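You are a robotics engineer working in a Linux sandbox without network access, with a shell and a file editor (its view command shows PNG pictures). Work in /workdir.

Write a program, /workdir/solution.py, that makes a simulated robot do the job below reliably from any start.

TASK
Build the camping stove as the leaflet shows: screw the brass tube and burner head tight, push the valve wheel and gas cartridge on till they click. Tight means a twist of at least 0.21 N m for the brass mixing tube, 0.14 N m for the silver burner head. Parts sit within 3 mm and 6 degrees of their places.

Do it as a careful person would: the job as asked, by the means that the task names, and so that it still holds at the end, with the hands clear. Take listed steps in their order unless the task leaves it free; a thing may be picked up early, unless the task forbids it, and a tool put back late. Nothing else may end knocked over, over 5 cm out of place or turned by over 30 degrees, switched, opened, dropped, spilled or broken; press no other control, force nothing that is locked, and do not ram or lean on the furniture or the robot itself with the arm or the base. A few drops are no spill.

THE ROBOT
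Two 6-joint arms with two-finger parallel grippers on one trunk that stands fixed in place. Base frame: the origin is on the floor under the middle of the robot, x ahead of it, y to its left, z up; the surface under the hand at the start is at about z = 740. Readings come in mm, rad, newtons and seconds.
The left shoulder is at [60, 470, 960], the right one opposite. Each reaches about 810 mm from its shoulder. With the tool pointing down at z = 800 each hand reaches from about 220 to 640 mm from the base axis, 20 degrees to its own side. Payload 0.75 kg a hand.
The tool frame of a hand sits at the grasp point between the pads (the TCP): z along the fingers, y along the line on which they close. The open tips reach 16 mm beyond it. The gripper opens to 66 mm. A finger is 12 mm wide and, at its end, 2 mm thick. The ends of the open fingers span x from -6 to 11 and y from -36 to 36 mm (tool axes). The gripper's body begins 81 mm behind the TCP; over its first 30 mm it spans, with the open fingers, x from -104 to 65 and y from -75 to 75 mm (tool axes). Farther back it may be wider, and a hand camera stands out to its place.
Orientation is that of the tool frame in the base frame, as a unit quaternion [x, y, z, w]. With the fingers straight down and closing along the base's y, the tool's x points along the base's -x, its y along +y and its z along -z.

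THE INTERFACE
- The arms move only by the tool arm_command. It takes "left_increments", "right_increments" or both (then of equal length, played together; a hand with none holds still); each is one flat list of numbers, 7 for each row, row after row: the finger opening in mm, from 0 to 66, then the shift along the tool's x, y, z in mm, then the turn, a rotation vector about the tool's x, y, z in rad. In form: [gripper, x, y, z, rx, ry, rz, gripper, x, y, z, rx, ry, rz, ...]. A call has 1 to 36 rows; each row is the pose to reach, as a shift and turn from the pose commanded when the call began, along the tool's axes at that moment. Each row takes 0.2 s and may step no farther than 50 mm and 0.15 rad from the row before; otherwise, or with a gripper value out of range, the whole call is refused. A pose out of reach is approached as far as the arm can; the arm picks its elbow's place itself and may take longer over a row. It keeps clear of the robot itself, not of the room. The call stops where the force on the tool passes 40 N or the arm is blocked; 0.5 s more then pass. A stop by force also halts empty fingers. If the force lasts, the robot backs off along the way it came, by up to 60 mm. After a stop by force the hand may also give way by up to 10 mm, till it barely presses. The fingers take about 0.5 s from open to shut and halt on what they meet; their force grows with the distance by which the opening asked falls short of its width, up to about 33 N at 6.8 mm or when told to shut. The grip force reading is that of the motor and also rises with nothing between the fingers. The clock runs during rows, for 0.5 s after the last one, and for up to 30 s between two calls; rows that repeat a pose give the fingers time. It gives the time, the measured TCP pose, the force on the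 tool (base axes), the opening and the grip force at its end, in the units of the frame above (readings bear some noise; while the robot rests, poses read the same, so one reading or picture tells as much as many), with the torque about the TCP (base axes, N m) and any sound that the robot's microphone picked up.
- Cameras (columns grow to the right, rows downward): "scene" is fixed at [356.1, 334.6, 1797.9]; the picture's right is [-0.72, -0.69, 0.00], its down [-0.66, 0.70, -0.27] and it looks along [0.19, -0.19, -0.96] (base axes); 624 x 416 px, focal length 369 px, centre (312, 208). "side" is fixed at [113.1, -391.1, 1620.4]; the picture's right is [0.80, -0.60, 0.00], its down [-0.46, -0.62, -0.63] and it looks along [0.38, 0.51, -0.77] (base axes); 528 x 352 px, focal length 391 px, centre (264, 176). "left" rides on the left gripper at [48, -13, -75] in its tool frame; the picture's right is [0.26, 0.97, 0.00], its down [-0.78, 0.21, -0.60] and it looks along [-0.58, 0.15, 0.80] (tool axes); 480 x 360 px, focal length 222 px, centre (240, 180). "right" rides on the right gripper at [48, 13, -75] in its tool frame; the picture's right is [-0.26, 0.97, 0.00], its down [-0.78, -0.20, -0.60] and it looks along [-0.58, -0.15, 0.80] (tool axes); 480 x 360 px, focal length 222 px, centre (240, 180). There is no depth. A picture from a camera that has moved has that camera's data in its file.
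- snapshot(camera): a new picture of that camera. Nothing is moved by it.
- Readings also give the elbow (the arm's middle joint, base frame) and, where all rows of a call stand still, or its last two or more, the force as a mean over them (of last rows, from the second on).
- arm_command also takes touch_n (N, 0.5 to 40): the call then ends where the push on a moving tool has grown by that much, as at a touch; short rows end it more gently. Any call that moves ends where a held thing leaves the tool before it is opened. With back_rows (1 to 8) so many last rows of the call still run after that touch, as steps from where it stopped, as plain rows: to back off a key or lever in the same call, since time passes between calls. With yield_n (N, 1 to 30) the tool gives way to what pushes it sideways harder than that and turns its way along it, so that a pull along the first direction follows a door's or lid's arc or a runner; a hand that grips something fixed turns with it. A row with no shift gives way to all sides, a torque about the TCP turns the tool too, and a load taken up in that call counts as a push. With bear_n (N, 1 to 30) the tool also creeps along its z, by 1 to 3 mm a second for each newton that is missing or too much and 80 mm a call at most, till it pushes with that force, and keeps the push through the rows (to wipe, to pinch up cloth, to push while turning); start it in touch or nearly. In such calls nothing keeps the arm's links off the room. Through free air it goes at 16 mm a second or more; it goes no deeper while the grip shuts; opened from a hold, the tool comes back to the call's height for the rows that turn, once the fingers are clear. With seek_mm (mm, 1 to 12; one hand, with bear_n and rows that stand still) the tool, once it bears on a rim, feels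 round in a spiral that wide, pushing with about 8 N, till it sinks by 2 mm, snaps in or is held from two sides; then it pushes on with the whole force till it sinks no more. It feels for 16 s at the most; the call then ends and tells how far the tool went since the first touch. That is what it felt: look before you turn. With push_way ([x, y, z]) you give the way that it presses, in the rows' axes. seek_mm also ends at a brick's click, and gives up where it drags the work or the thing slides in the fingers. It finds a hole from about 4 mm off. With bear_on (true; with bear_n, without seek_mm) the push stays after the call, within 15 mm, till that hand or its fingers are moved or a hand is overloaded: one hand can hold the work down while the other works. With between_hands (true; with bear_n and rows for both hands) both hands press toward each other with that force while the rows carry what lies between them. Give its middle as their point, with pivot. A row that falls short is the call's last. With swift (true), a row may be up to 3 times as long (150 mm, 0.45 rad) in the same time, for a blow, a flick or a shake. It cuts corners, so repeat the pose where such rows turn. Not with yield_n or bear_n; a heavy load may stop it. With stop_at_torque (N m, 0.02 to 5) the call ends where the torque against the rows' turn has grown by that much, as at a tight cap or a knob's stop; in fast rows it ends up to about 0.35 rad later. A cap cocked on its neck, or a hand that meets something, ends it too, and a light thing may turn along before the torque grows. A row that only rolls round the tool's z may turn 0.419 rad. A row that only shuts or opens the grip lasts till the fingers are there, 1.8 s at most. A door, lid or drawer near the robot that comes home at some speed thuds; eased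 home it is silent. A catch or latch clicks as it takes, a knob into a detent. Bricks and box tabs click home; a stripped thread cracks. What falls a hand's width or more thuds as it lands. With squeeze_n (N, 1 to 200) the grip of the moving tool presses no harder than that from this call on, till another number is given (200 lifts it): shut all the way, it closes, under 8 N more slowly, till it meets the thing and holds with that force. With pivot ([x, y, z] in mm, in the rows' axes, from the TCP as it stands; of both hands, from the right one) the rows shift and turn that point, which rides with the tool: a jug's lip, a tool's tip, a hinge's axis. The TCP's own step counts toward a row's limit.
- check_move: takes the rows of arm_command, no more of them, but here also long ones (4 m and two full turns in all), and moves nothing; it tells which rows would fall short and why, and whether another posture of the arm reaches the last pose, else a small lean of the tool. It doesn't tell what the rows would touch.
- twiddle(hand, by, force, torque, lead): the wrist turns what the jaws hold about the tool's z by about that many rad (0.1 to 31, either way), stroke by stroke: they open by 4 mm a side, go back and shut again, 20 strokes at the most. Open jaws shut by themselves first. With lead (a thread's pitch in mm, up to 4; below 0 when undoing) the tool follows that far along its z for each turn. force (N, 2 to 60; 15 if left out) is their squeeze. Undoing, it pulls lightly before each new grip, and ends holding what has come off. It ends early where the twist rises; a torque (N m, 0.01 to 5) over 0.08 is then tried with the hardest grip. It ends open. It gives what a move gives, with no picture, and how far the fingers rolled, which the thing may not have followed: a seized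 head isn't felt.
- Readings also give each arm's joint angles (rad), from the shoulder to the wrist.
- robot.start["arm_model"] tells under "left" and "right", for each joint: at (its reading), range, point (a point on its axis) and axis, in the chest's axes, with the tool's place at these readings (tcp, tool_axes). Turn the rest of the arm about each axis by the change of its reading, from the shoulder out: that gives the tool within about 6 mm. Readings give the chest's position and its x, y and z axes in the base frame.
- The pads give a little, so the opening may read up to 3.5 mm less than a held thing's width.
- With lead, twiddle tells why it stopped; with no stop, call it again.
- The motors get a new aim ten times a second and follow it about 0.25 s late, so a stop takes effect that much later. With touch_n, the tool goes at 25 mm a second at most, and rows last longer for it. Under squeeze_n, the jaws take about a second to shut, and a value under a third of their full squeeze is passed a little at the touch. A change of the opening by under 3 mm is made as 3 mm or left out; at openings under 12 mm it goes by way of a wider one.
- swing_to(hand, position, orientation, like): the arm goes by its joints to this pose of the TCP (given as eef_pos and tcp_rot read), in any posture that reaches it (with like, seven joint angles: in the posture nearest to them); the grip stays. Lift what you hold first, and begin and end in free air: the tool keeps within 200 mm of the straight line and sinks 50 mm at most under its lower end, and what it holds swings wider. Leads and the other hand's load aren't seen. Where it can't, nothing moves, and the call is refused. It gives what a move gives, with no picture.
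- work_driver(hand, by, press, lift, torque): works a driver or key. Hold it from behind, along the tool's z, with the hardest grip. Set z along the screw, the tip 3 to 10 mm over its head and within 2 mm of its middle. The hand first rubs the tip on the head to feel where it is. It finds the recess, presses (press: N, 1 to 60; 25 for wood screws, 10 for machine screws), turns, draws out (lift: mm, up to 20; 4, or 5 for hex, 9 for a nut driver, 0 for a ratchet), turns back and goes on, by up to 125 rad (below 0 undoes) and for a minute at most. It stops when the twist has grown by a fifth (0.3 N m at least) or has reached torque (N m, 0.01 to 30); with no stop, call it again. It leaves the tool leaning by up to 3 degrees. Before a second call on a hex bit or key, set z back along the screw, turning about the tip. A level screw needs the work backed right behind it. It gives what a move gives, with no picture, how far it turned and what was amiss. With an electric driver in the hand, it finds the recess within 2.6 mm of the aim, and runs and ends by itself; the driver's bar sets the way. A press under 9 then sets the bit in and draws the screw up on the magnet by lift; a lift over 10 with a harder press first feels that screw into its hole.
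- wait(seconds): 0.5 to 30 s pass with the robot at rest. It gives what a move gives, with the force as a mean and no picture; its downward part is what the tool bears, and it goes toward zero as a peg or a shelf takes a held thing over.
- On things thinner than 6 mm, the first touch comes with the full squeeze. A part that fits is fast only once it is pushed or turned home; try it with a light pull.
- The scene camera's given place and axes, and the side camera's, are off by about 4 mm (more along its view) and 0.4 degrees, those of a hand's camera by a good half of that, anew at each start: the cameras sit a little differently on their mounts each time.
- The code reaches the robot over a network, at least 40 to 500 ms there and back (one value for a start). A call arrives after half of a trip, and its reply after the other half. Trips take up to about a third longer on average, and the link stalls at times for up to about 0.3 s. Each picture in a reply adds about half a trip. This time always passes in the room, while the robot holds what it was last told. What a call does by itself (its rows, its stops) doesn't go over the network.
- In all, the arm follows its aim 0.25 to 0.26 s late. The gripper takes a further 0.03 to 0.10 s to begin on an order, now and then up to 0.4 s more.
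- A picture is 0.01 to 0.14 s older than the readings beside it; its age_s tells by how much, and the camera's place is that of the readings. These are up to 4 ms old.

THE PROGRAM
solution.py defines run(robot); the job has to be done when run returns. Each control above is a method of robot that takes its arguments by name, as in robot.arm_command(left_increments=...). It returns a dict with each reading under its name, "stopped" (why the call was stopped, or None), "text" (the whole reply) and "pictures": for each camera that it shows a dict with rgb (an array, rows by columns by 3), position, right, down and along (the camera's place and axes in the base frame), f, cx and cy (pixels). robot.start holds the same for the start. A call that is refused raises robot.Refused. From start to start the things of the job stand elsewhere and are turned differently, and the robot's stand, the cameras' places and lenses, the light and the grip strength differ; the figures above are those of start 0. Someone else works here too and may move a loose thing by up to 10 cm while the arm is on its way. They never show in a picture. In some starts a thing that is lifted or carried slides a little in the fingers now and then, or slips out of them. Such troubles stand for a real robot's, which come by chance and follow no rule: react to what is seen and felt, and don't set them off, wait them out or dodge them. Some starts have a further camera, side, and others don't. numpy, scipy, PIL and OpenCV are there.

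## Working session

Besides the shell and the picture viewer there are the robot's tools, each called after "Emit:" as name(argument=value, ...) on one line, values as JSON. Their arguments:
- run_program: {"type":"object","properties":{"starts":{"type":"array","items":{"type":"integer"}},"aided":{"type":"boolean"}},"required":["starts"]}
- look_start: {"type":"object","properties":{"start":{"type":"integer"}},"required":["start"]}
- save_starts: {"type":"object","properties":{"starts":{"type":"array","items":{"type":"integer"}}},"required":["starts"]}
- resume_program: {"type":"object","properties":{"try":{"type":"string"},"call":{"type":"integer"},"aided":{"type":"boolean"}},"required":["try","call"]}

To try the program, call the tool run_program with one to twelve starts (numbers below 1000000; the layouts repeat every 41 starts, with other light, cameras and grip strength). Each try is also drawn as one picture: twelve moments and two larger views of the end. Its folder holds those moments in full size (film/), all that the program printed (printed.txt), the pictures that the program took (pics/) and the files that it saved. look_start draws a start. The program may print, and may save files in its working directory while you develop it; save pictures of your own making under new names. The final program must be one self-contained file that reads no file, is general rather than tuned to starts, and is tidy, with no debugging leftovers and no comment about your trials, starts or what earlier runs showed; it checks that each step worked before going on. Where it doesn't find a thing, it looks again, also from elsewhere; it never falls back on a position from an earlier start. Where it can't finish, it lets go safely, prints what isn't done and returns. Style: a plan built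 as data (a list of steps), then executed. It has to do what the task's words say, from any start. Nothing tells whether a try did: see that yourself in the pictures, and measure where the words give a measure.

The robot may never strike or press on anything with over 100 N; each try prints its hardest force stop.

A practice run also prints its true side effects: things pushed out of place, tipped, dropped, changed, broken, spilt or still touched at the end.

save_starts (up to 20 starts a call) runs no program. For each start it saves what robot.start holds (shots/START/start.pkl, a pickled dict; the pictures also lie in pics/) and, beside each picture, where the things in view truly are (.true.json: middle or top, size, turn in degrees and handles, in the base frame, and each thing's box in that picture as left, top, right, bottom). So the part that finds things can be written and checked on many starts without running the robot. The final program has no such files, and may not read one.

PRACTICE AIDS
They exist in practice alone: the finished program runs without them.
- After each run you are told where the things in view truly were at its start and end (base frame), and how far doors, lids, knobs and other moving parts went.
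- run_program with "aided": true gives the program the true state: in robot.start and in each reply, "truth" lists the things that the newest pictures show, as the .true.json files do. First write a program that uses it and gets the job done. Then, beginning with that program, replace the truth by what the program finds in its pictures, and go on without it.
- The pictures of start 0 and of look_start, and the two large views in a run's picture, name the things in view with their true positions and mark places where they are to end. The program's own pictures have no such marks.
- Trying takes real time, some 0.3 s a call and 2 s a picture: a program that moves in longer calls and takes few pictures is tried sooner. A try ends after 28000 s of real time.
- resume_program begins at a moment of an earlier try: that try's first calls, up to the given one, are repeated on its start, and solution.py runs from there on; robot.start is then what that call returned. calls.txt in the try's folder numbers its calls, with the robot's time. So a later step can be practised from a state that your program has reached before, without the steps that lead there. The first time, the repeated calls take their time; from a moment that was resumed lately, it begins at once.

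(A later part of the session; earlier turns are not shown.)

```bash
cd /workdir; grep -n "cartridge" runs/035_start90/notes.txt | head -5; awk '/step.*cartridge|== .*cartridge/{f=1} f' runs/035_start90/notes.txt | head -5; tail -120 runs/035_start90/notes.txt | cut -c1-170 | head -90
```

```text
745:CHECKPOINT cartridge call 951
746:[2139] STEP cartridge
749:[2151] spots cartridge [  96.   -294.      1.25] [  94.   -294.      1.22] [  94.   -232.      0.88] [  90.   -230.      0.85]
751:  r cartridge n272 sup0.82 z1.5 [ 0.02  1.34 -0.22 -0.32 -0.42 -0.  ] #189
752:  r cartridge n312 sup0.48 z0.9 [ 0.47 -0.4  -0.35 -0.36 -0.18 -0.  ] #189
[2139] STEP cartridge
  - board n1020 sup0.70 z0.2 [ 0.2   0.28  0.04  0.   -0.   -0.02] #187
  - board n659 sup0.69 z0.1 [ 0.26  0.2   0.01 -0.   -0.   -0.01] #188
[2151] spots cartridge [  96.   -294.      1.25] [  94.   -294.      1.22] [  94.   -232.      0.88] [  90.   -230.      0.85]
  r look n132 sup0.68 z1.7 [-0.2  -0.35  0.39  0.08  0.02 -0.01] #189
  r cartridge n272 sup0.82 z1.5 [ 0.02  1.34 -0.22 -0.32 -0.42 -0.  ] #189
  r cartridge n312 sup0.48 z0.9 [ 0.47 -0.4  -0.35 -0.36 -0.18 -0.  ] #189
  r cartridge n273 sup0.82 z5.6 [-7.42  0.83  0.12 -0.55  4.3   0.  ] #189
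  r cartridge n269 sup0.54 z4.7 [ 6.12  1.43 -0.11 -0.31 -2.84 -0.  ] #189
  r cartridge n272 sup0.82 z1.5 [ 0.19  1.35 -0.1  -0.31 -0.42 -0.  ] #189
[2162] direct 0.4 stretch 453.1 tilt 90.0
  r look n217 sup0.73 z1.2 [ 0.18 -0.29 -0.04  0.03 -0.   -0.07] #190
  r cartridge n163 sup0.78 z0.6 [ 0.22  0.2   0.71 -0.01  0.24  0.  ] #190
  r look n234 sup0.64 z0.7 [ 0.13 -0.14 -0.03  0.01 -0.01 -0.03] #191
  r cartridge n146 sup0.74 z0.1 [-0.03 -0.03  0.11  0.   -0.04 -0.  ] #191
  r look n205 sup0.57 z0.3 [ 0.02 -0.05 -0.01 -0.   -0.01 -0.02] #192
  r cartridge n149 sup0.72 z0.3 [-0.21 -0.19  0.14 -0.05 -0.02  0.  ] #192
[2187] pick right cartridge gap 64.5 off [-0.19 -0.48 -0.2   0.36 -0.45  0.12]
[2188] lifted 51.51 64.5
  r look n157 sup0.81 z0.7 [ 0.06 -0.08  0.   -0.03  0.07  0.02] #193
  r body n460 sup0.63 z2.5 [ 0.06  1.55  0.5  -0.03 -0.02  0.06] #193
  r near n152 sup0.52 z2.5 [-1.02  0.85 -2.47  0.63  0.36  0.16] #193
  r far n202 sup0.46 z6.1 [ -0.97  -5.69 -22.14  -2.47   0.3    0.3 ] #193
[2197]   toward [0. 0.] 18.4 -> [ 1.69  1.78 19.76 -0.04 -0.11  0.08] [-11.5  -9.1   3.8]
[2199]   toward [0. 0.] 13.4 -> [ 2.56  1.8  18.39 -0.12 -0.17  0.18] [-7.3 -8.2  4.6]
  r look n158 sup0.74 z0.5 [ 0.01 -0.09 -0.02 -0.04  0.01  0.02] #194
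  r body n315 sup0.64 z1.1 [-0.06  0.79  0.04  0.09 -0.07  0.13] #194
  r near n171 sup0.35 z6.7 [ 0.22 -2.71 -7.48 -3.79 -0.5  -0.03] #194
  r far n197 sup0.42 z5.1 [ -0.19  -6.87 -17.13  -4.38   0.16  -0.25] #194
[2205]   try 0 [0. 0.] [0. 0.] [-2.52  4.32  4.31]
[2207]   toward [0. 0.] 5.4 -> [ 3.27  4.83  4.89  0.48 -0.41  0.12] [-15.4  -5.6  16.3]
[2209]   push 8 -> [ 2.3   7.31 -7.82  1.75 -0.17  0.3 ] [-3.4 -4.9  5.5]
[2209] TROUBLE the cartridge doesn't click
CHECKPOINT cartridge+ call 983
[2212] STEP cartridge
[2212] direct 0.04 stretch 439.9 tilt 85.94
  r look n204 sup0.79 z0.9 [ 0.07 -0.3   0.16 -0.01  0.02  0.02] #195
  r body n487 sup0.61 z1.0 [-0.05  0.59 -0.03  0.03 -0.1   0.23] #195
  r near n205 sup0.42 z2.8 [  2.52 -11.65  -0.44  -4.52  -1.01  -0.09] #195
  r far n259 sup0.33 z3.7 [  3.28 -16.79 -11.77  -5.54  -1.22   0.22] #195
[2220]   toward [0. 0.] 18.4 -> [ 7.94  1.15 30.6  -0.26 -1.44  0.17] [-9.9 -8.8 10.1]
[2222]   toward [0. 0.] 13.4 -> [ 6.59  1.95 19.68  0.14 -1.    0.32] [-5.8 -7.3  7.1]
  r look n218 sup0.75 z0.7 [-0.13 -0.1   0.01 -0.05  0.03 -0.03] #196
  r body n555 sup0.57 z1.4 [ 0.29  0.81 -0.44 -0.13 -0.03 -0.08] #196
  r near n214 sup0.53 z3.5 [ 1.52 -4.26 -2.46 -2.2  -0.98  0.04] #196
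  r far n301 sup0.39 z10.2 [  1.91  -5.04 -38.41  -2.1   -0.9    0.1 ] #196
[2228]   try 0 [0. 0.] [0. 0.] [ 2.88  0.3  13.02]
[2230]   toward [0. 0.] 5.4 -> [ 1.1   1.35  6.64 -0.05  0.57  0.45] [ 4.4 -3.3 11.2]
[2232]   push 3 -> [ 1.    1.24  6.46 -0.1   0.57  0.46] [ 0.3 -6.2  7.2]
[2233]   push 6 -> [-9.71  2.87 -9.72  0.67  2.62  0.4 ] [ 1.8 -3.4  7.4]
[2235]   push 8 -> [-9.39  2.11 -9.9   0.34  2.59  0.51] [  0.5 -12.6   7.9]
[2235] TROUBLE the cartridge doesn't click
CHECKPOINT cartridge++ call 998
[2238] STEP cartridge
[2238] direct 0.06 stretch 431.37 tilt 78.97
  r look n214 sup0.77 z0.7 [-0.12 -0.26  0.09 -0.03  0.01  0.  ] #197
  r body n756 sup0.58 z1.1 [-0.22 -0.66  0.25  0.06 -0.04 -0.23] #197
  r near n206 sup0.46 z2.4 [ 0.95 -3.25  2.39 -1.37 -0.35 -0.06] #197
  r far n260 sup0.39 z2.9 [ 1.17 -7.02 -9.44 -2.64 -0.59  0.19] #197
[2247]   toward [0. 0.] 18.4 -> [-0.75  0.79 19.68 -0.1   0.54 -0.01] [-10.5  -8.6  11.3]
[2249]   toward [0. 0.] 13.4 -> [ 1.1   0.41 16.88 -0.02  0.28  0.16] [-8.8 -9.2 12.8]
  r look n207 sup0.74 z0.5 [-0.03 -0.07 -0.04 -0.04  0.01 -0.03] #198
  r body n647 sup0.53 z0.8 [ 0.21  0.37 -0.    0.05  0.09  0.04] #198
  r near n200 sup0.53 z2.4 [ 0.45 -1.39  2.04 -1.15 -0.4   0.06] #198
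  r far n261 sup0.44 z3.2 [  0.71  -1.8  -12.23  -1.22  -0.47   0.08] #198
[2254]   try 0 [0. 0.] [0. 0.] [ 0.67  0.34 10.48]
[2256]   toward [0. 0.] 5.4 -> [1.42 1.37 7.04 0.02 0.05 0.31] [-7.9 -9.6 12.4]
[2257]   push 3 -> [-5.88  1.1  -2.09  0.03  1.82  0.33] [-0.3 -3.1  4.6]
[2259]   push 8 -> [-6.91  1.26 -6.14  0.29  1.66  0.25] [ 4.3 -9.8  5.7]
[2259] TROUBLE the cartridge doesn't click
CHECKPOINT cartridge+++ call 1012
[2262] STEP cartridge
[2262] direct 0.07 stretch 494.31 tilt 76.36
  r look n166 sup0.75 z1.3 [-0.19 -0.29  0.24 -0.04  0.04 -0.1 ] #199
  r body n846 sup0.53 z1.4 [-0.3   0.44 -0.18 -0.08 -0.19 -0.15] #199
  r near n198 sup0.52 z1.1 [ 0.13 -1.36 -0.7  -1.13  0.04 -0.02] #199
  r far n194 sup0.53 z0.6 [ 0.16 -1.09  0.59 -1.04  0.04 -0.02] #199
[2272]   toward [0. 0.] 18.4 -> [-2.14  1.41 17.08  0.2   0.46 -0.26] [-7.7 -6.4  9.2]
[2274]   toward [0. 0.] 13.4 -> [-1.36  0.93 11.51  0.16  0.4  -0.09] [-9.6 -6.   6. ]
  r look n183 sup0.72 z1.0 [ 0.01 -0.17  0.16 -0.01  0.06 -0.03] #200
  r body n717 sup0.54 z0.7 [ 0.27  0.01  0.23  0.07 -0.04  0.03] #200
  r near n199 sup0.45 z2.3 [ 0.33 -0.59 -1.1  -0.55  0.11 -0.13] #200
  r far n199 sup0.47 z1.6 [-0.59  1.03 -1.52  0.02  0.43  0.  ] #200
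[2279]   try 0 [0. 0.] [0. 0.] [-1.15  0.36 10.37]
[2281]   toward [0. 0.] 5.4 -> [ 3.02  0.2   6.95 -0.15 -0.51 -0.22] [-2.7 -6.1  8. ]
[2283]   push 3 -> [-1.41  0.66 -6.99  0.04 -0.04  0.04] [0.9 0.6 2.2]
[2284]   push 8 -> [  1.81   2.74 -12.38   1.31  -1.57  -0.49] [-16.6 -19.5   2.8]
[2284] TROUBLE the cartridge doesn't click
CHECKPOINT cartridge++++ call 1026
[2288] STEP cartridge
```

```bash
cd /workdir; for s in 42 44 49 50; do echo == $s; awk '/STEP cartridge/{f=1} f' runs/032_start$s/notes.txt | grep -E "near|far|pick|push|try|TROUBLE|snap|seated" | head -14 | cut -c1-150; done; cat dv.py | head -60; cat vf.py; cat src/d_things.py
```

```text
== 42
[1991] pick right cartridge gap 65.0 off [ 1.09 -1.57 -0.55 -0.18 -0.22 -0.12]
[1998] TROUBLE the right hand was stopped: stopped in row 5 (right hand): the force on the tool passed its limit at 40 N (the readings are from after 
[2010] TROUBLE the right hand was stopped: stopped in row 4 (right hand): the force on the tool passed its limit at 40 N (the readings are from after 
[2022] TROUBLE the right hand was stopped: stopped in row 4 (right hand): the force on the tool passed its limit at 40 N (the readings are from after 
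[2034] TROUBLE the right hand was stopped: stopped in row 4 (right hand): the force on the tool passed its limit at 40 N (the readings are from after 
[2046] TROUBLE the right hand was stopped: stopped in row 4 (right hand): the force on the tool passed its limit at 40 N (the readings are from after 
  r near n151 sup0.82 z6.5 [-5.12 16.52 -2.84  7.53  1.66 -0.48] #163
  r far n151 sup0.59 z2.2 [-5.8  16.94 -4.18  8.09  2.59 -0.15] #163
== 44
[1594] pick right cartridge gap 64.2 off [-0.34 -0.83 -0.41  0.86 -0.23  0.17]
  r near n103 sup0.84 z2.7 [-0.29 -0.03  2.54 -0.07 -0.17  0.2 ] #138
  r far n113 sup0.58 z2.2 [ 0.28 -3.91 -2.03 -4.25 -0.79 -0.12] #138
  r near n105 sup0.82 z2.5 [ 0.11 -0.71 -3.18 -0.47 -0.12  0.02] #139
  r far n104 sup0.83 z0.9 [ 0.29 -1.03 -3.67 -0.61 -0.2   0.02] #139
[1616]   try 0 [0. 0.] [0. 0.] [ 3.28  2.59 12.13]
[1620]   push 3 -> [1.82 4.99 2.43 1.38 0.29 0.12] [10.   6.4  1.5]
[1622]   push 8 -> [-13.91   7.25 -18.51   2.76   1.87  -1.04] [-11.7 -18.1  13. ]
[1624]   push 10 -> [-10.1    4.82 -19.76   1.65   0.53  -1.95] [-16.8 -31.2  16.3]
[1625] TROUBLE the cartridge doesn't click
  r near n105 sup0.82 z1.6 [-0.86 -0.18 -0.11 -0.33  0.39  0.01] #140
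  r far n105 sup0.82 z1.5 [-0.85 -0.2  -0.13 -0.34  0.39  0.01] #140
  r near n105 sup0.80 z0.5 [ 0.09 -0.71 -0.14 -0.52 -0.07 -0.02] #141
  r far n105 sup0.80 z0.4 [ 0.1  -0.74 -0.17 -0.54 -0.07 -0.02] #141
== 49
== 50
[1802] pick right cartridge gap 64.4 off [-0.14 -1.   -0.06  0.18 -0.21  0.09]
  r near n112 sup0.71 z2.1 [-1.53  0.67 -1.72  0.56  0.84  0.04] #157
  r far n114 sup0.72 z1.7 [-1.35  0.39 -3.37  0.46  0.78  0.03] #157
  r near n113 sup0.69 z1.5 [ 0.21  0.2  -0.91 -0.   -0.3   0.06] #158
  r far n114 sup0.70 z1.5 [ 0.29  0.06 -1.58 -0.05 -0.33  0.07] #158
[1822]   try 0 [0. 0.] [0. 0.] [-1.86  0.19  8.81]
[1825]   push 3 -> [-1.07  2.08  5.88  0.14  0.66  0.15] [-6.6 -9.5  1.9]
[1827]   push 6 -> [-0.54  2.78  5.37  0.36  0.53  0.13] [-13.4 -16.2   0.2]
[1828]   push 8 -> [-0.93  1.91  5.06  0.45  0.61  0.05] [ -7.4 -14.9   5.4]
[1830]   push 10 -> [-0.84  1.88  4.78  0.44  0.63  0.  ] [-14.4 -20.4   6.1]
[1831]   push 12 -> [-0.52  2.27  4.12  0.59  0.62 -0.03] [-12.8 -22.5   6.2]
[1833]   push 14 -> [-0.62  2.97  3.16  1.04  0.64 -0.22] [-14.  -25.1   7.2]
[1834]   push 16 -> [-0.3   3.4   2.3   1.25  0.59 -0.21] [ -8.5 -23.2   9.2]
  !! call 879 arm_command t=1836.1 ['heard: snap']
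"""offline helpers, second generation"""
import json, pickle, glob, sys, time
for f in sorted(glob.glob('/workdir/src/[a-k]_*.py')): exec(open(f).read())
_s=open('/workdir/dev.py').read(); exec(_s[_s.index('def loadpic'):_s.index('def fitpix')])
_s=open('/workdir/ba.py').read(); exec(_s[_s.index('MOUNT='):])
np.set_printoptions(precision=2,suppress=True,linewidth=170)
def TRACE(*a): pass
def rundir(run): return sorted(glob.glob(f'/workdir/runs/{run}*'))[-1]
def recs(run,tags=None):
    out=[]
    for i,r in enumerate(pickle.load(open(rundir(run)+'/log.pkl','rb'))):
        if tags is None or any(r['tag'].startswith(t) for t in tags):
            h,w=r['rgb'].shape[:2]
            p=Picture(dict(rgb=r['rgb'],f=r['f'],cx=w/2,cy=h/2,right=EX,down=EY,along=EZ,position=(0,0,0))); p.__dict__.update({k:v for k,v in r.items() if k not in('rgb','f')}); p.i=i; out.append(p)
    return out
def hands(p): return [(finger_shape(round(p.gap)),inv(p.cam)@p.tool,2.5)]
def label(im,t): cv2.putText(im,t,(3,12),0,.45,(255,0,255),1); return im
def showfits(ps,cols=4,s=400,crop='auto',out='/workdir/v/a.png',skip=('look',),gamma=.7):
    ims=[]
    for p in ps:
        sets=[(f[2],COL[i%5]) for i,f in enumerate(p.fits) if f[0] not in skip and len(f[2])]
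        ims.append(label(draw(p,sets,s,crop if sets else None,gamma=gamma),f'{p.i} {p.tag} '+' '.join(f'{f[3]:.2f}' for f in p.fits)))
    tile(ims,cols,out)
def load_ck(run,name):
    ids={k:v for k,v in globals().items() if isinstance(v,(Shape,type))}; ids['ROBOT']=None
    class U(pickle.Unpickler):
        def persistent_load(s,k): return ids[k]
    return U(open(f'{rundir(run)}/ck_{name}.pkl','rb')).load()[0]
def NOTE(*a): pass
"""python vf.py RUN i j k ... [crop=x0,y0,x1,y1] : overlays of logged fits"""
exec(open('dv.py').read())
a=sys.argv[2:]; o=dict(x.split('=') for x in a if '=' in x); R=recs(sys.argv[1])
ps=[R[int(i)] for i in a if '=' not in i]
showfits(ps,cols=int(o.get('cols',3)),s=int(o.get('s',400)) if 'crop' not in o else float(o.get('s',3)),crop=eval(o['crop']) if 'crop' in o else 'auto',skip=o.get('skip','look,far,body').split(','))


# ---------------------------------------------------------------- the things (mm)
# The board's frame has its origin on the board under the stove's boss; the racks lie toward +y.
def spun(*profile, rims=None, step=1.5):
    """A round shape from (radius, height) pairs; rims tells which of them show as edges."""
    shape = Shape(step)
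    rims = rims or [1] * len(profile)
    for k, ((r0, z0), (r1, z1)) in enumerate(zip(profile, profile[1:])):
        if z1 > z0:
            shape.cone(r0, z0, r1, z1, (False, False))
    for (r, z), shown in zip(profile, rims):
        if shown:
            shape.circle(r, z)
    return shape


def plate(outline, half, pieces):
    """A flat part in the x-z plane, made of convex pieces of its outline."""
    shape = Shape(2.0)
    front, back = (np.insert(np.array(outline, float), 1, y, axis=1) for y in (half, -half))
    for piece in pieces:
        shape.block(front[piece], back[piece])
    for a, b in zip(front, back):
        shape.line(a, b)
    return shape.loop(front).loop(back)


def socket(T, half, mouth, floor):
    """A socket of the dish, whose mouth has the pose T."""
    top = put(T, oblong(*half, 0))
    foot = top - np.outer((top[:, 2] - floor) / T[2, 2], T[:3, 2])
    return Shape(2.0).prism(top, foot).loop(put(T, oblong(*mouth, 0)))


PETAL_RACKS = [shift(50, 125 + 40 * k) for k in range(6)]
ARM_RACKS = [shift(-95, 190 + 50 * k) for k in range(3)]
PETAL_MOUTHS = [turn(EZ, (30 + 60 * k) * DEG) @ shift(53.45, 0, 13.9) @ turn(EY, 17 * DEG) @ turn(EZ, np.pi / 2)
                for k in range(6)]
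ARM_MOUTHS = [turn(EZ, 120 * k * DEG) @ shift(39.6, 0, 14.55) for k in range(3)]


def racks_shape():
    """What is fixed on the board: the stove's nest, the cartridge's rails and the racks."""
    shape = Shape(2.5)
    shape.loop(oblong(66.7, 66.7, 12.45)).loop(oblong(66.7, 66.7, 0)).loop(oblong(56.5, 56.5, 12.45))
    wall = Shape().block(*[oblong(66.7, 5.1, z) + [0, 61.6, 0] for z in (0, 12.45)])
    for k in range(4):
        shape.add(wall, turn(EZ, k * np.pi / 2))
    for x in (93, 137):
        shape.block(*[oblong(3, 55.5, z) + [x, -245, 0] for z in (0, 6)])
    for racks, x, y, z in ((PETAL_RACKS, 14.56, 6.44, 10.36), (ARM_RACKS, 13.66, 7.0, 11.3)):
        for T in racks:
            shape.add(Shape().box((-x, x), (-y, y), (0, z)), T)
    return shape


def body_shape():
    shape = Shape(2.5).rounded_box((-54, 54), (-54, 54), (0, 38.44), 3.85)
    shape.prism(ring(19.26, 3, 49.2, np.pi / 2), ring(19.26, 3, 38.44, np.pi / 2))
    shape.add(spun((3.67, 49.2), (3.67, 62.7)))
    shape.rounded_box((-13.7, 13.7), (-70, -51), (17.5, 37.1), 1.2)
    shape.rounded_box((-16.8, 16.8), (-107.7, -67.4), (15.6, 52.4), 1.2)
    shape.add(spun((2.9, 52.4), (2.9, 62.5)), shift(y=-94.1))
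    return shape.add(spun((22.2, 107.7), (22.2, 120.9), step=2.5), shift(z=33.3) @ turn(EX, np.pi / 2))


def dish_shape():
    """+x points to a corner of the three-cornered hole."""
    shape = spun((64, 0), (64, 3.53), (27.07, 3.53), (27.07, 12), step=2.0).loop(ring(22.7, 3, 12))
    for T in ARM_MOUTHS:
        shape.add(socket(T, (11.9, 4.88), (9.9, 2.87), 3.53))
    for T in PETAL_MOUTHS:
        shape.add(socket(T, (12.45, 4.38), (10.54, 2.33), 3.53))
    return shape


def petal_shape():
    half = [(9, 0), (9, 11.94), (19.93, 11.94), (29.52, 39.8), (21.93, 53.58), (14.65, 58.08)]
    return plate(half + [(-x, z) for x, z in half[::-1]], 1.0, [[0, 1, 10, 11], list(range(2, 10))])


def pot_arm_shape():
    """+x points to the long end."""
    outline = [(-7.93, 0), (7.93, 0), (7.93, 54.6), (33.9, 60.5), (33.9, 68.4), (-12.9, 68.4),
               (-12.9, 54.6), (-7.93, 54.6)]
    return plate(outline, 1.5, [[0, 1, 2, 7], [2, 3, 4, 5, 6]])


RACKS, BODY, DISH, PETAL, POT_ARM = racks_shape(), body_shape(), dish_shape(), petal_shape(), pot_arm_shape()
BOARD = Shape(2.5).add(Shape(6).box((-165, 165), (-500, 380), (-15, 0), False)).add(RACKS)
TUBE = spun((16, 0), (16, 2.66), (9.8, 2.66), (9.8, 26), (5.4, 26), (5.4, 35))
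HEAD = spun((21.1, 0.3), (21.1, 10.8), (12, 13.3), rims=[1, 1, 0])
WHEEL = spun((12.5, 0), (12.5, 14.45), (10.7, 16.85))
CARTRIDGE = spun((16.6, 0), (16.6, 8.6), (26, 13.6), (32, 20.6), (32.5, 29.6), (32.5, 184.6),
                 rims=[1, 1, 0, 0, 1, 1], step=3.0)
CARTRIDGE.circle(32.5, 39.2).circle(32.5, 150.2).circle(32.5, 165.6).circle(32.5, 180.3)  # the label's bands
TABLE = Shape().block(*[oblong(500, 900, z) for z in (-15, -60)])
LEAFLET = Shape().block(oblong(100, 330, -15) + [275, 0, 0], oblong(50, 330, 280) + [345, 0, 0])
WEIGHTS = {DISH: 1.0, CARTRIDGE: 3.2}  # N; the other parts are light


@lru_cache(None)
def finger_shape(opening):
    """Both fingers, in the tool's frame."""
    shape = Shape()
    tip = [(x, y, 17) for x in (-2.5, 9) for y in (0, 2)]
    root = [(-26, 5, -48), (18, 4, -35), (-22, 25, -38), (16, 25, -36), (-26, 25, -75), (20, 25, -75), (-26, 6, -75)]
    knuckle = [(x, y, z) for x, z in ((16, -33), (27, -44), (27, -60), (16, -75)) for y in (4, 25)]
    for side in (1, -1):
        for corners in (tip + root, knuckle):
            shape.block((np.array(corners) + [0, opening / 2, 0]) * [1, side, 1])
    return shape


@lru_cache(None)
def hand_shape(opening, margin=0):
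    """The fingers with the rail, motors and cameras behind them, the latter grown by a margin."""
    shape = Shape().add(finger_shape(opening))
    for xs, y, zs in (((-26, 18), 76, (-72, -100)), ((-42, 24), 26, (-100, -215)),
                      ((-107, -40), 25, (-95, -140)), ((18, 65), 27, (-69, -96))):
        xs, zs = np.add(xs, (-margin, margin)), np.add(zs, (margin, -margin))
        shape.block([(x, side * (y + margin), z) for x in xs for side in (1, -1) for z in zs])
    return shape
```

```bash
cd /workdir; for s in 92 85 89 94 84 107; do echo == $s; awk '/STEP cartridge/{f=1} f' runs/035_start$s/notes.txt | grep -E "near|far|pick|push|try|TROUBLE|snap|seated|direct" | head -12 | cut -c1-150; done
```

```text
== 92
[2122] direct 0.18 stretch 474.56 tilt 90.0
[2145] pick right cartridge gap 64.2 off [-0.34  0.01 -0.45 -0.11  0.11  0.06]
  r near n146 sup0.78 z0.6 [-0.33  0.49 -0.55  0.18  0.14  0.04] #136
  r far n184 sup0.54 z4.6 [ -0.11  -1.05 -18.74  -0.49   0.01   0.04] #136
  r near n146 sup0.79 z0.2 [-0.1  -0.31  0.01 -0.23  0.04  0.01] #137
  r far n162 sup0.60 z2.0 [-0.17  0.32 -7.81  0.05  0.08  0.02] #137
[2163]   try 0 [0. 0.] [0. 0.] [-0.19  0.38 10.76]
[2166]   push 3 -> [ 0.78  2.13 10.44  0.18  0.01 -0.17] [7.  1.2 7.7]
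[2168]   push 6 -> [ 0.98  3.12  8.53  0.86 -0.19 -0.29] [ 0.9 -7.2  5.3]
[2170]   push 9 -> [ 1.34  4.59  7.15  1.67 -0.58 -0.65] [ -4.6 -16.    7.4]
  r near n146 sup0.77 z1.3 [-0.04 -1.67  0.01 -1.2   0.03 -0.01] #138
  r far n164 sup0.62 z2.0 [-0.11 -1.44 -8.25 -1.05  0.05  0.02] #138
== 85
[1813] direct 1.23 stretch 488.35 tilt 75.0
[1832] pick right cartridge gap 64.4 off [-0.78 -0.25  0.16 -0.08  0.05  0.13]
  r near n159 sup0.65 z2.3 [-1.08  0.21 -0.82  0.17  0.27  0.24] #139
  r far n260 sup0.36 z8.2 [  0.95  -5.09 -32.93  -2.06  -0.65   0.19] #139
  r near n157 sup0.65 z0.5 [ 0.03  0.04  0.22 -0.11 -0.08  0.03] #140
  r far n157 sup0.65 z0.4 [ 0.04  0.04  0.23 -0.11 -0.09  0.02] #140
[1852]   try 0 [0. 0.] [0. 0.] [-0.52  0.42 11.95]
[1855]   push 3 -> [ 0.81 -0.08 10.43 -0.56  0.55  0.14] [5.8 0.8 4.3]
[1857]   push 6 -> [-0.48  0.61  8.97 -0.07  0.8   0.2 ] [ 7.1 -0.8  6.1]
[1859]   push 9 -> [-0.57  1.17  8.62  0.16  0.84  0.16] [  0.5 -11.    4.3]
  r near n155 sup0.64 z0.9 [-0.28 -0.37  0.12 -0.34  0.15 -0.01] #141
  r far n155 sup0.63 z0.7 [-0.33 -0.1   0.06 -0.23  0.18 -0.01] #141
== 89
[1908] direct 0.4 stretch 443.98 tilt 75.0
[1929] pick right cartridge gap 64.4 off [ 0.1  -0.26 -0.51 -0.09 -0.26  0.04]
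  r near n172 sup0.71 z2.6 [-0.29  1.03 -2.23  1.43  0.08  0.13] #134
  r far n210 sup0.63 z4.6 [ -0.18   1.1  -17.53   1.3    0.02   0.11] #134
  r near n175 sup0.71 z0.5 [-0.17  0.11 -0.47 -0.05  0.05  0.02] #135
  r far n175 sup0.71 z0.3 [-0.18  0.14 -0.48 -0.04  0.05  0.02] #135
[1949]   try 0 [0. 0.] [0. 0.] [ 0.47  0.11 12.11]
[1952]   push 3 -> [ 0.12  0.69  8.46 -0.31  0.16  0.19] [-0.7 -3.   0.8]
[1954]   push 6 -> [-0.43  1.34  7.65 -0.01  0.28  0.13] [ 2.2 -4.3  1.7]
[1956]   push 9 -> [-0.    2.13  7.22  0.42  0.1  -0.03] [ 2.8 -9.1  1.1]
  r near n174 sup0.71 z2.6 [-0.73 -0.73  0.48 -0.71  0.42 -0.04] #136
  r far n211 sup0.61 z4.0 [ -0.66  -1.21 -14.71  -0.87   0.33  -0.02] #136
== 94
[1648] direct 1.58 stretch 510.14 tilt 60.0
[1670] pick right cartridge gap 64.2 off [-1.36 -0.48  0.16 -0.18 -0.07 -0.06]
  r near n135 sup0.77 z1.5 [ 0.65  0.67 -0.62  0.25 -0.19 -0.12] #129
  r far n135 sup0.79 z1.4 [ 0.63  0.7  -1.03  0.26 -0.18 -0.13] #129
  r near n133 sup0.77 z0.4 [ 0.12 -0.66 -0.37 -0.43 -0.1   0.02] #130
  r far n133 sup0.78 z0.6 [ 0.11 -0.69 -2.4  -0.43 -0.09  0.01] #130
[1690]   try 0 [0. 0.] [0. 0.] [-0.43  0.15 10.06]
[1694]   push 3 -> [ 2.27  0.72  8.21 -0.22 -0.21  0.04] [-2.  -4.1  1.4]
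[1695]   push 6 -> [ 1.48  0.65  7.79 -0.18  0.04  0.06] [-1.4 -7.4  1.6]
[1697]   push 9 -> [ 1.78  1.92  6.07  0.36 -0.19 -0.02] [-1.6 -9.8  1.3]
  r near n129 sup0.76 z0.4 [ 0.2  -0.76 -0.05 -0.45 -0.15  0.02] #131
  r far n131 sup0.78 z0.5 [ 0.18 -0.77 -1.57 -0.44 -0.13  0.02] #131
== 84
[2031] direct 2.49 stretch 488.52 tilt 60.0
[2059] pick right cartridge gap 64.4 off [ 0.4  -1.16 -0.53  0.04  0.2   0.31]
  r near n149 sup0.70 z6.5 [ 1.19 -7.15 -0.11  0.25  0.39  0.28] #151
  r far n238 sup0.41 z7.6 [  3.44  -8.64 -29.1   -0.34  -0.49   0.11] #151
  r near n149 sup0.71 z0.7 [ 0.12 -0.72  0.29 -0.37 -0.14  0.02] #152
  r far n149 sup0.71 z0.7 [ 0.13 -0.73  0.31 -0.38 -0.15  0.02] #152
[2082]   try 0 [0. 0.] [0. 0.] [-0.7  -0.57 10.07]
[2086]   push 3 -> [-0.6  -0.72  9.76 -0.49  0.32  0.26] [ 2.4 -1.4  2.2]
[2088]   push 6 -> [-0.66 -0.28  9.59 -0.28  0.48  0.33] [-1.3 -6.4  2.7]
[2090]   push 9 -> [-0.89  0.58  8.3   0.16  0.4   0.17] [ -1.7 -10.7   2.6]
  r near n150 sup0.71 z0.9 [-0.08 -1.15  0.04 -0.67  0.03 -0.  ] #153
  r far n150 sup0.71 z0.8 [-0.07 -1.16  0.05 -0.67  0.02 -0.  ] #153
== 107
[1851] direct 0.05 stretch 413.88 tilt 90.0
[1876] pick right cartridge gap 64.0 off [ 0.73 -0.76  0.09  0.22  0.06 -0.18]
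  r near n147 sup0.59 z3.3 [-0.94  0.89 -2.57  0.51  0.09  0.29] #129
  r far n178 sup0.48 z4.9 [ -0.33  -1.08 -17.1   -0.34  -0.19   0.31] #129
  r near n174 sup0.41 z6.6 [-0.46 -6.49 -7.68 -4.36  0.21 -0.2 ] #130
  r far n201 sup0.43 z4.9 [ -0.09  -6.7  -18.28  -3.86   0.02  -0.05] #130
[1899]   try 0 [0. 0.] [0. 0.] [-2.59  2.59  6.49]
[1902]   push 3 -> [ 0.39  2.75  5.71 -0.01  0.4   0.16] [-2.7 -4.3  7.5]
[1904]   push 6 -> [-1.63  3.55  1.18  0.59  0.44 -0.03] [-4.2 -7.1  5. ]
[1906]   push 8 -> [-1.18  3.79 -0.16  0.69  0.37 -0.18] [-11.4 -15.7   5.7]
[1907]   push 10 -> [-1.    3.69 -0.82  0.7   0.33 -0.38] [ -8.1 -14.4   6.1]
[1909]   push 12 -> [-1.4   4.15 -1.72  0.95  0.44 -0.54] [-10.9 -19.1   5.8]
```

```bash
cd /workdir; cat src/b_vis.py; python vf.py 035_start90 192 193 194 crop=0,0,480,360 s=1.3 cols=3 skip=look,far
```

```text
# ---------------------------------------------------------------- pictures
class Picture:
    """A camera picture with the means to find edges in it. Camera axes: right, down, along."""

    def __init__(self, shot):
        self.rgb = np.asarray(shot["rgb"])[..., :3]
        self.f = float(shot["f"])
        self.centre = np.array([shot["cx"] - 0.5, shot["cy"] - 0.5])
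        axes = np.array([shot["right"], shot["down"], shot["along"]], float).T
        self.given = pose(shot["position"], Rotation.from_matrix(axes).as_matrix())
        self.size = np.array(self.rgb.shape[1::-1])
        self.smooth = cv2.GaussianBlur(self.rgb.astype(np.float32), (0, 0), 0.6)
        grey = self.rgb.mean(2).astype(np.float32)
        self.grain = float(np.median(np.abs(cv2.Laplacian(grey, cv2.CV_32F)))) / 3
        self._maps = {}

    def project(self, points):
        return self.centre + self.f * points[..., :2] / np.maximum(points[..., 2:], 1.0)

    def ray(self, pixel):
        return np.r_[(np.asarray(pixel) - self.centre) / self.f, 1.0]

    def sample(self, pixels, image=None):
        pixels = pixels.astype(np.float32)
        image = self.smooth if image is None else image
        return cv2.remap(image, pixels[..., 0], pixels[..., 1], cv2.INTER_LINEAR,
                         borderMode=cv2.BORDER_REPLICATE)

    def faint(self, brightness):
        """The change per pixel that is half way to a clear edge."""
        return 1.0 + 0.7 * self.grain + 0.035 * brightness

    def edge_maps(self, blur):
        """Edge evidence for 8 directions of the edge's normal, spread over blur pixels."""
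        if blur not in self._maps:
            gx, gy = (cv2.Sobel(self.smooth, cv2.CV_32F, dx, 1 - dx) / 8 for dx in (1, 0))
            xx, xy, yy = (gx * gx).mean(2), (gx * gy).mean(2), (gy * gy).mean(2)
            angle = 0.5 * np.arctan2(2 * xy, xx - yy)
            power = xx + yy
            power /= power + (1.5 * self.faint(self.smooth.mean(2))) ** 2
            maps = []
            for k in range(8):
                m = (power * np.cos(angle - k * np.pi / 8) ** 8).astype(np.float32)
                m = cv2.GaussianBlur(m, (0, 0), blur) - cv2.GaussianBlur(m, (0, 0), 3 * blur + 3)
                maps.append(m)
            self._maps[blur] = np.array(maps)
        return self._maps[blur]

    def evidence(self, pixels, normals, blur):
        """The evidence for edges with these normals (edge, 2) at these pixels (edge, 2, trial)."""
        bins = np.rint(np.arctan2(normals[:, 1], normals[:, 0]) * 8 / np.pi).astype(int) % 8
        u, v = (np.rint(pixels[:, k]).astype(int).clip(0, self.size[k] - 1) for k in (0, 1))
        return self.edge_maps(blur)[bins[:, None], v, u]

    def edges_across(self, pixels, normals, reach):
        """Offsets and strengths (0 to 1) of the edges along each normal; strength 0 where none."""
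        offsets = np.arange(-reach - 1, reach + 1.01, 0.5)
        tangents = normals[:, ::-1] * [1, -1]
        base = pixels[:, None] + offsets[:, None] * normals[:, None]
        profile = sum(self.sample(base + t * tangents[:, None]) for t in (-1.6, -0.8, 0, 0.8, 1.6)) / 5
        change = np.sqrt(((profile[:, 2:] - profile[:, :-2]) ** 2).mean(2))
        a, b, c = change[:, :-2], change[:, 1:-1], change[:, 2:]
        peak = (b > a) & (b >= c)
        where = offsets[2:-2] + 0.25 * (c - a) / np.maximum(2 * b - a - c, 1e-6) * peak
        strength = b ** 2 / (b ** 2 + self.faint(profile[:, 2:-2].mean(2)) ** 2)
        nearby = cv2.dilate(b, np.ones((1, 11), np.uint8))
        return where, strength * peak * (b / np.maximum(nearby, 1e-6))


class Fit:
    """Fits a shape to the edges in a picture.

    The shape's pose in the camera is T @ nudge(x), where x is expected near zero with the
    covariance prior. screens lists what may hide it, as (shape, pose in the camera, margin).
    """

    def __init__(self, picture, shape, T, prior, screens=()):
        self.picture, self.shape, self.start, self.screens = picture, shape, T, screens
        self.prior = self.cov = prior
        self.stiffness = np.linalg.inv(prior)
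        self.x = np.zeros(6)
        self.support, self.count = 0.0, 0

    @property
    def T(self):
        return self.start @ nudge(self.x)

    @property
    def surprise(self):
        """How many standard deviations the result lies from what was expected."""
        return np.sqrt(self.x @ self.stiffness @ self.x)

    def visible(self):
        """The edge points in view, with their tangents."""
        picture, T = self.picture, self.T
        eye = inv(T)[:3, 3]
        points, tangents = self.shape.outline(eye)
        local = put(T, points)
        pixels = picture.project(local)
        keep = (local[:, 2] > 25) & (pixels > 4).all(1) & (pixels < picture.size - 5).all(1)
        keep &= np.abs((tangents @ T[:3, :3].T * local).sum(1)) < 0.97 * np.linalg.norm(local, axis=1)
        # Far edges are thinned to about one point in two pixels.
        density = np.minimum(1, self.shape.step * picture.f / local[keep, 2] / 2)
        keep[keep] = np.diff(np.floor(np.r_[0, np.cumsum(density)])) > 0
        keep[keep] = ~self.shape.hides(eye, points[keep])
        for other, S, margin in self.screens:
            back = inv(S)
            keep[keep] = ~other.hides(back[:3, 3], put(back, local[keep]), margin)
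        self.count = int(keep.sum())
        return points[keep], tangents[keep]

    def linear(self, points, tangents):
        """The points' pixels, the normals of their edges, and how the pixels move with x."""
        project, T = self.picture.project, self.T
        pixels = project(put(T, points))
        along = project(put(T, points + 0.01 * tangents)) - pixels
        normals = along[:, ::-1] * [1, -1] / np.maximum(np.linalg.norm(along, axis=1)[:, None], 1e-9)
        slopes = [project(put(self.start @ nudge(self.x + d), points)) - pixels for d in 1e-5 * np.eye(6)]
        return pixels, normals, np.stack(slopes, -1) / 1e-5

    def search(self, tries=600):
        """Random search over the prior, from coarse to fine, for the most edge evidence."""
        rng = np.random.default_rng(1)
        scatter = self.prior
        for blur in (10, 6, 3, 1.5):
            pixels, normals, slopes = self.linear(*self.visible())
            if self.count < 8:
                break
            if np.median(np.einsum("nij,jk,nik->n", slopes, self.prior, slopes)) < (0.7 * blur) ** 2:
                continue
            pick = rng.permutation(len(pixels))[:300]
            origin = self.x
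            for _ in range(4):
                trial = rng.multivariate_normal(self.x, scatter, tries, method="eigh")
                trial[0] = self.x
                at = pixels[pick, :, None] + slopes[pick] @ (trial - origin).T
                score = self.picture.evidence(at, normals[pick], blur).sum(0) * blur / 2
                score -= 0.02 * np.einsum("ni,ij,nj->n", trial, self.stiffness, trial)
                best = trial[np.argsort(-score)[:tries // 16]]
                self.x = best[0]
                away = best - self.x
                scatter = 0.8 * away.T @ away / len(best) + 0.2 * scatter
            scatter = scatter + 0.01 * self.prior
        return self

    def refine(self, widths=(2, 1.4, 1, 0.7, 0.7)):
        """Robust least squares on the nearest edges, in ever narrower bands."""
        for n, width in enumerate(widths):
            if n % 2 == 0:
                seen = self.visible()
            if self.count < 8:
                self.x, self.cov, self.support = np.zeros(6), self.prior, 0.0
                break
            pixels, normals, slopes = self.linear(*seen)
            where, strength = self.picture.edges_across(pixels, normals, np.ceil(2.5 * width + 1))
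            J, step = np.einsum("ni,nij->nj", normals, slopes), np.zeros(6)
            for _ in range(4):
                like = (strength * np.exp(-0.5 * ((where - (J @ step)[:, None]) / width) ** 2)) ** 2
                total = like.sum(1) + 1e-9
                share = total / (total + 0.1)
                weight = share * 0.3 / width ** 2
                self.cov = np.linalg.inv(self.stiffness + J.T @ (weight[:, None] * J))
                step = self.cov @ (J.T @ (weight * (like * where).sum(1) / total) - self.stiffness @ self.x)
            self.x = self.x + step
            self.support = share.mean()
        return self
```

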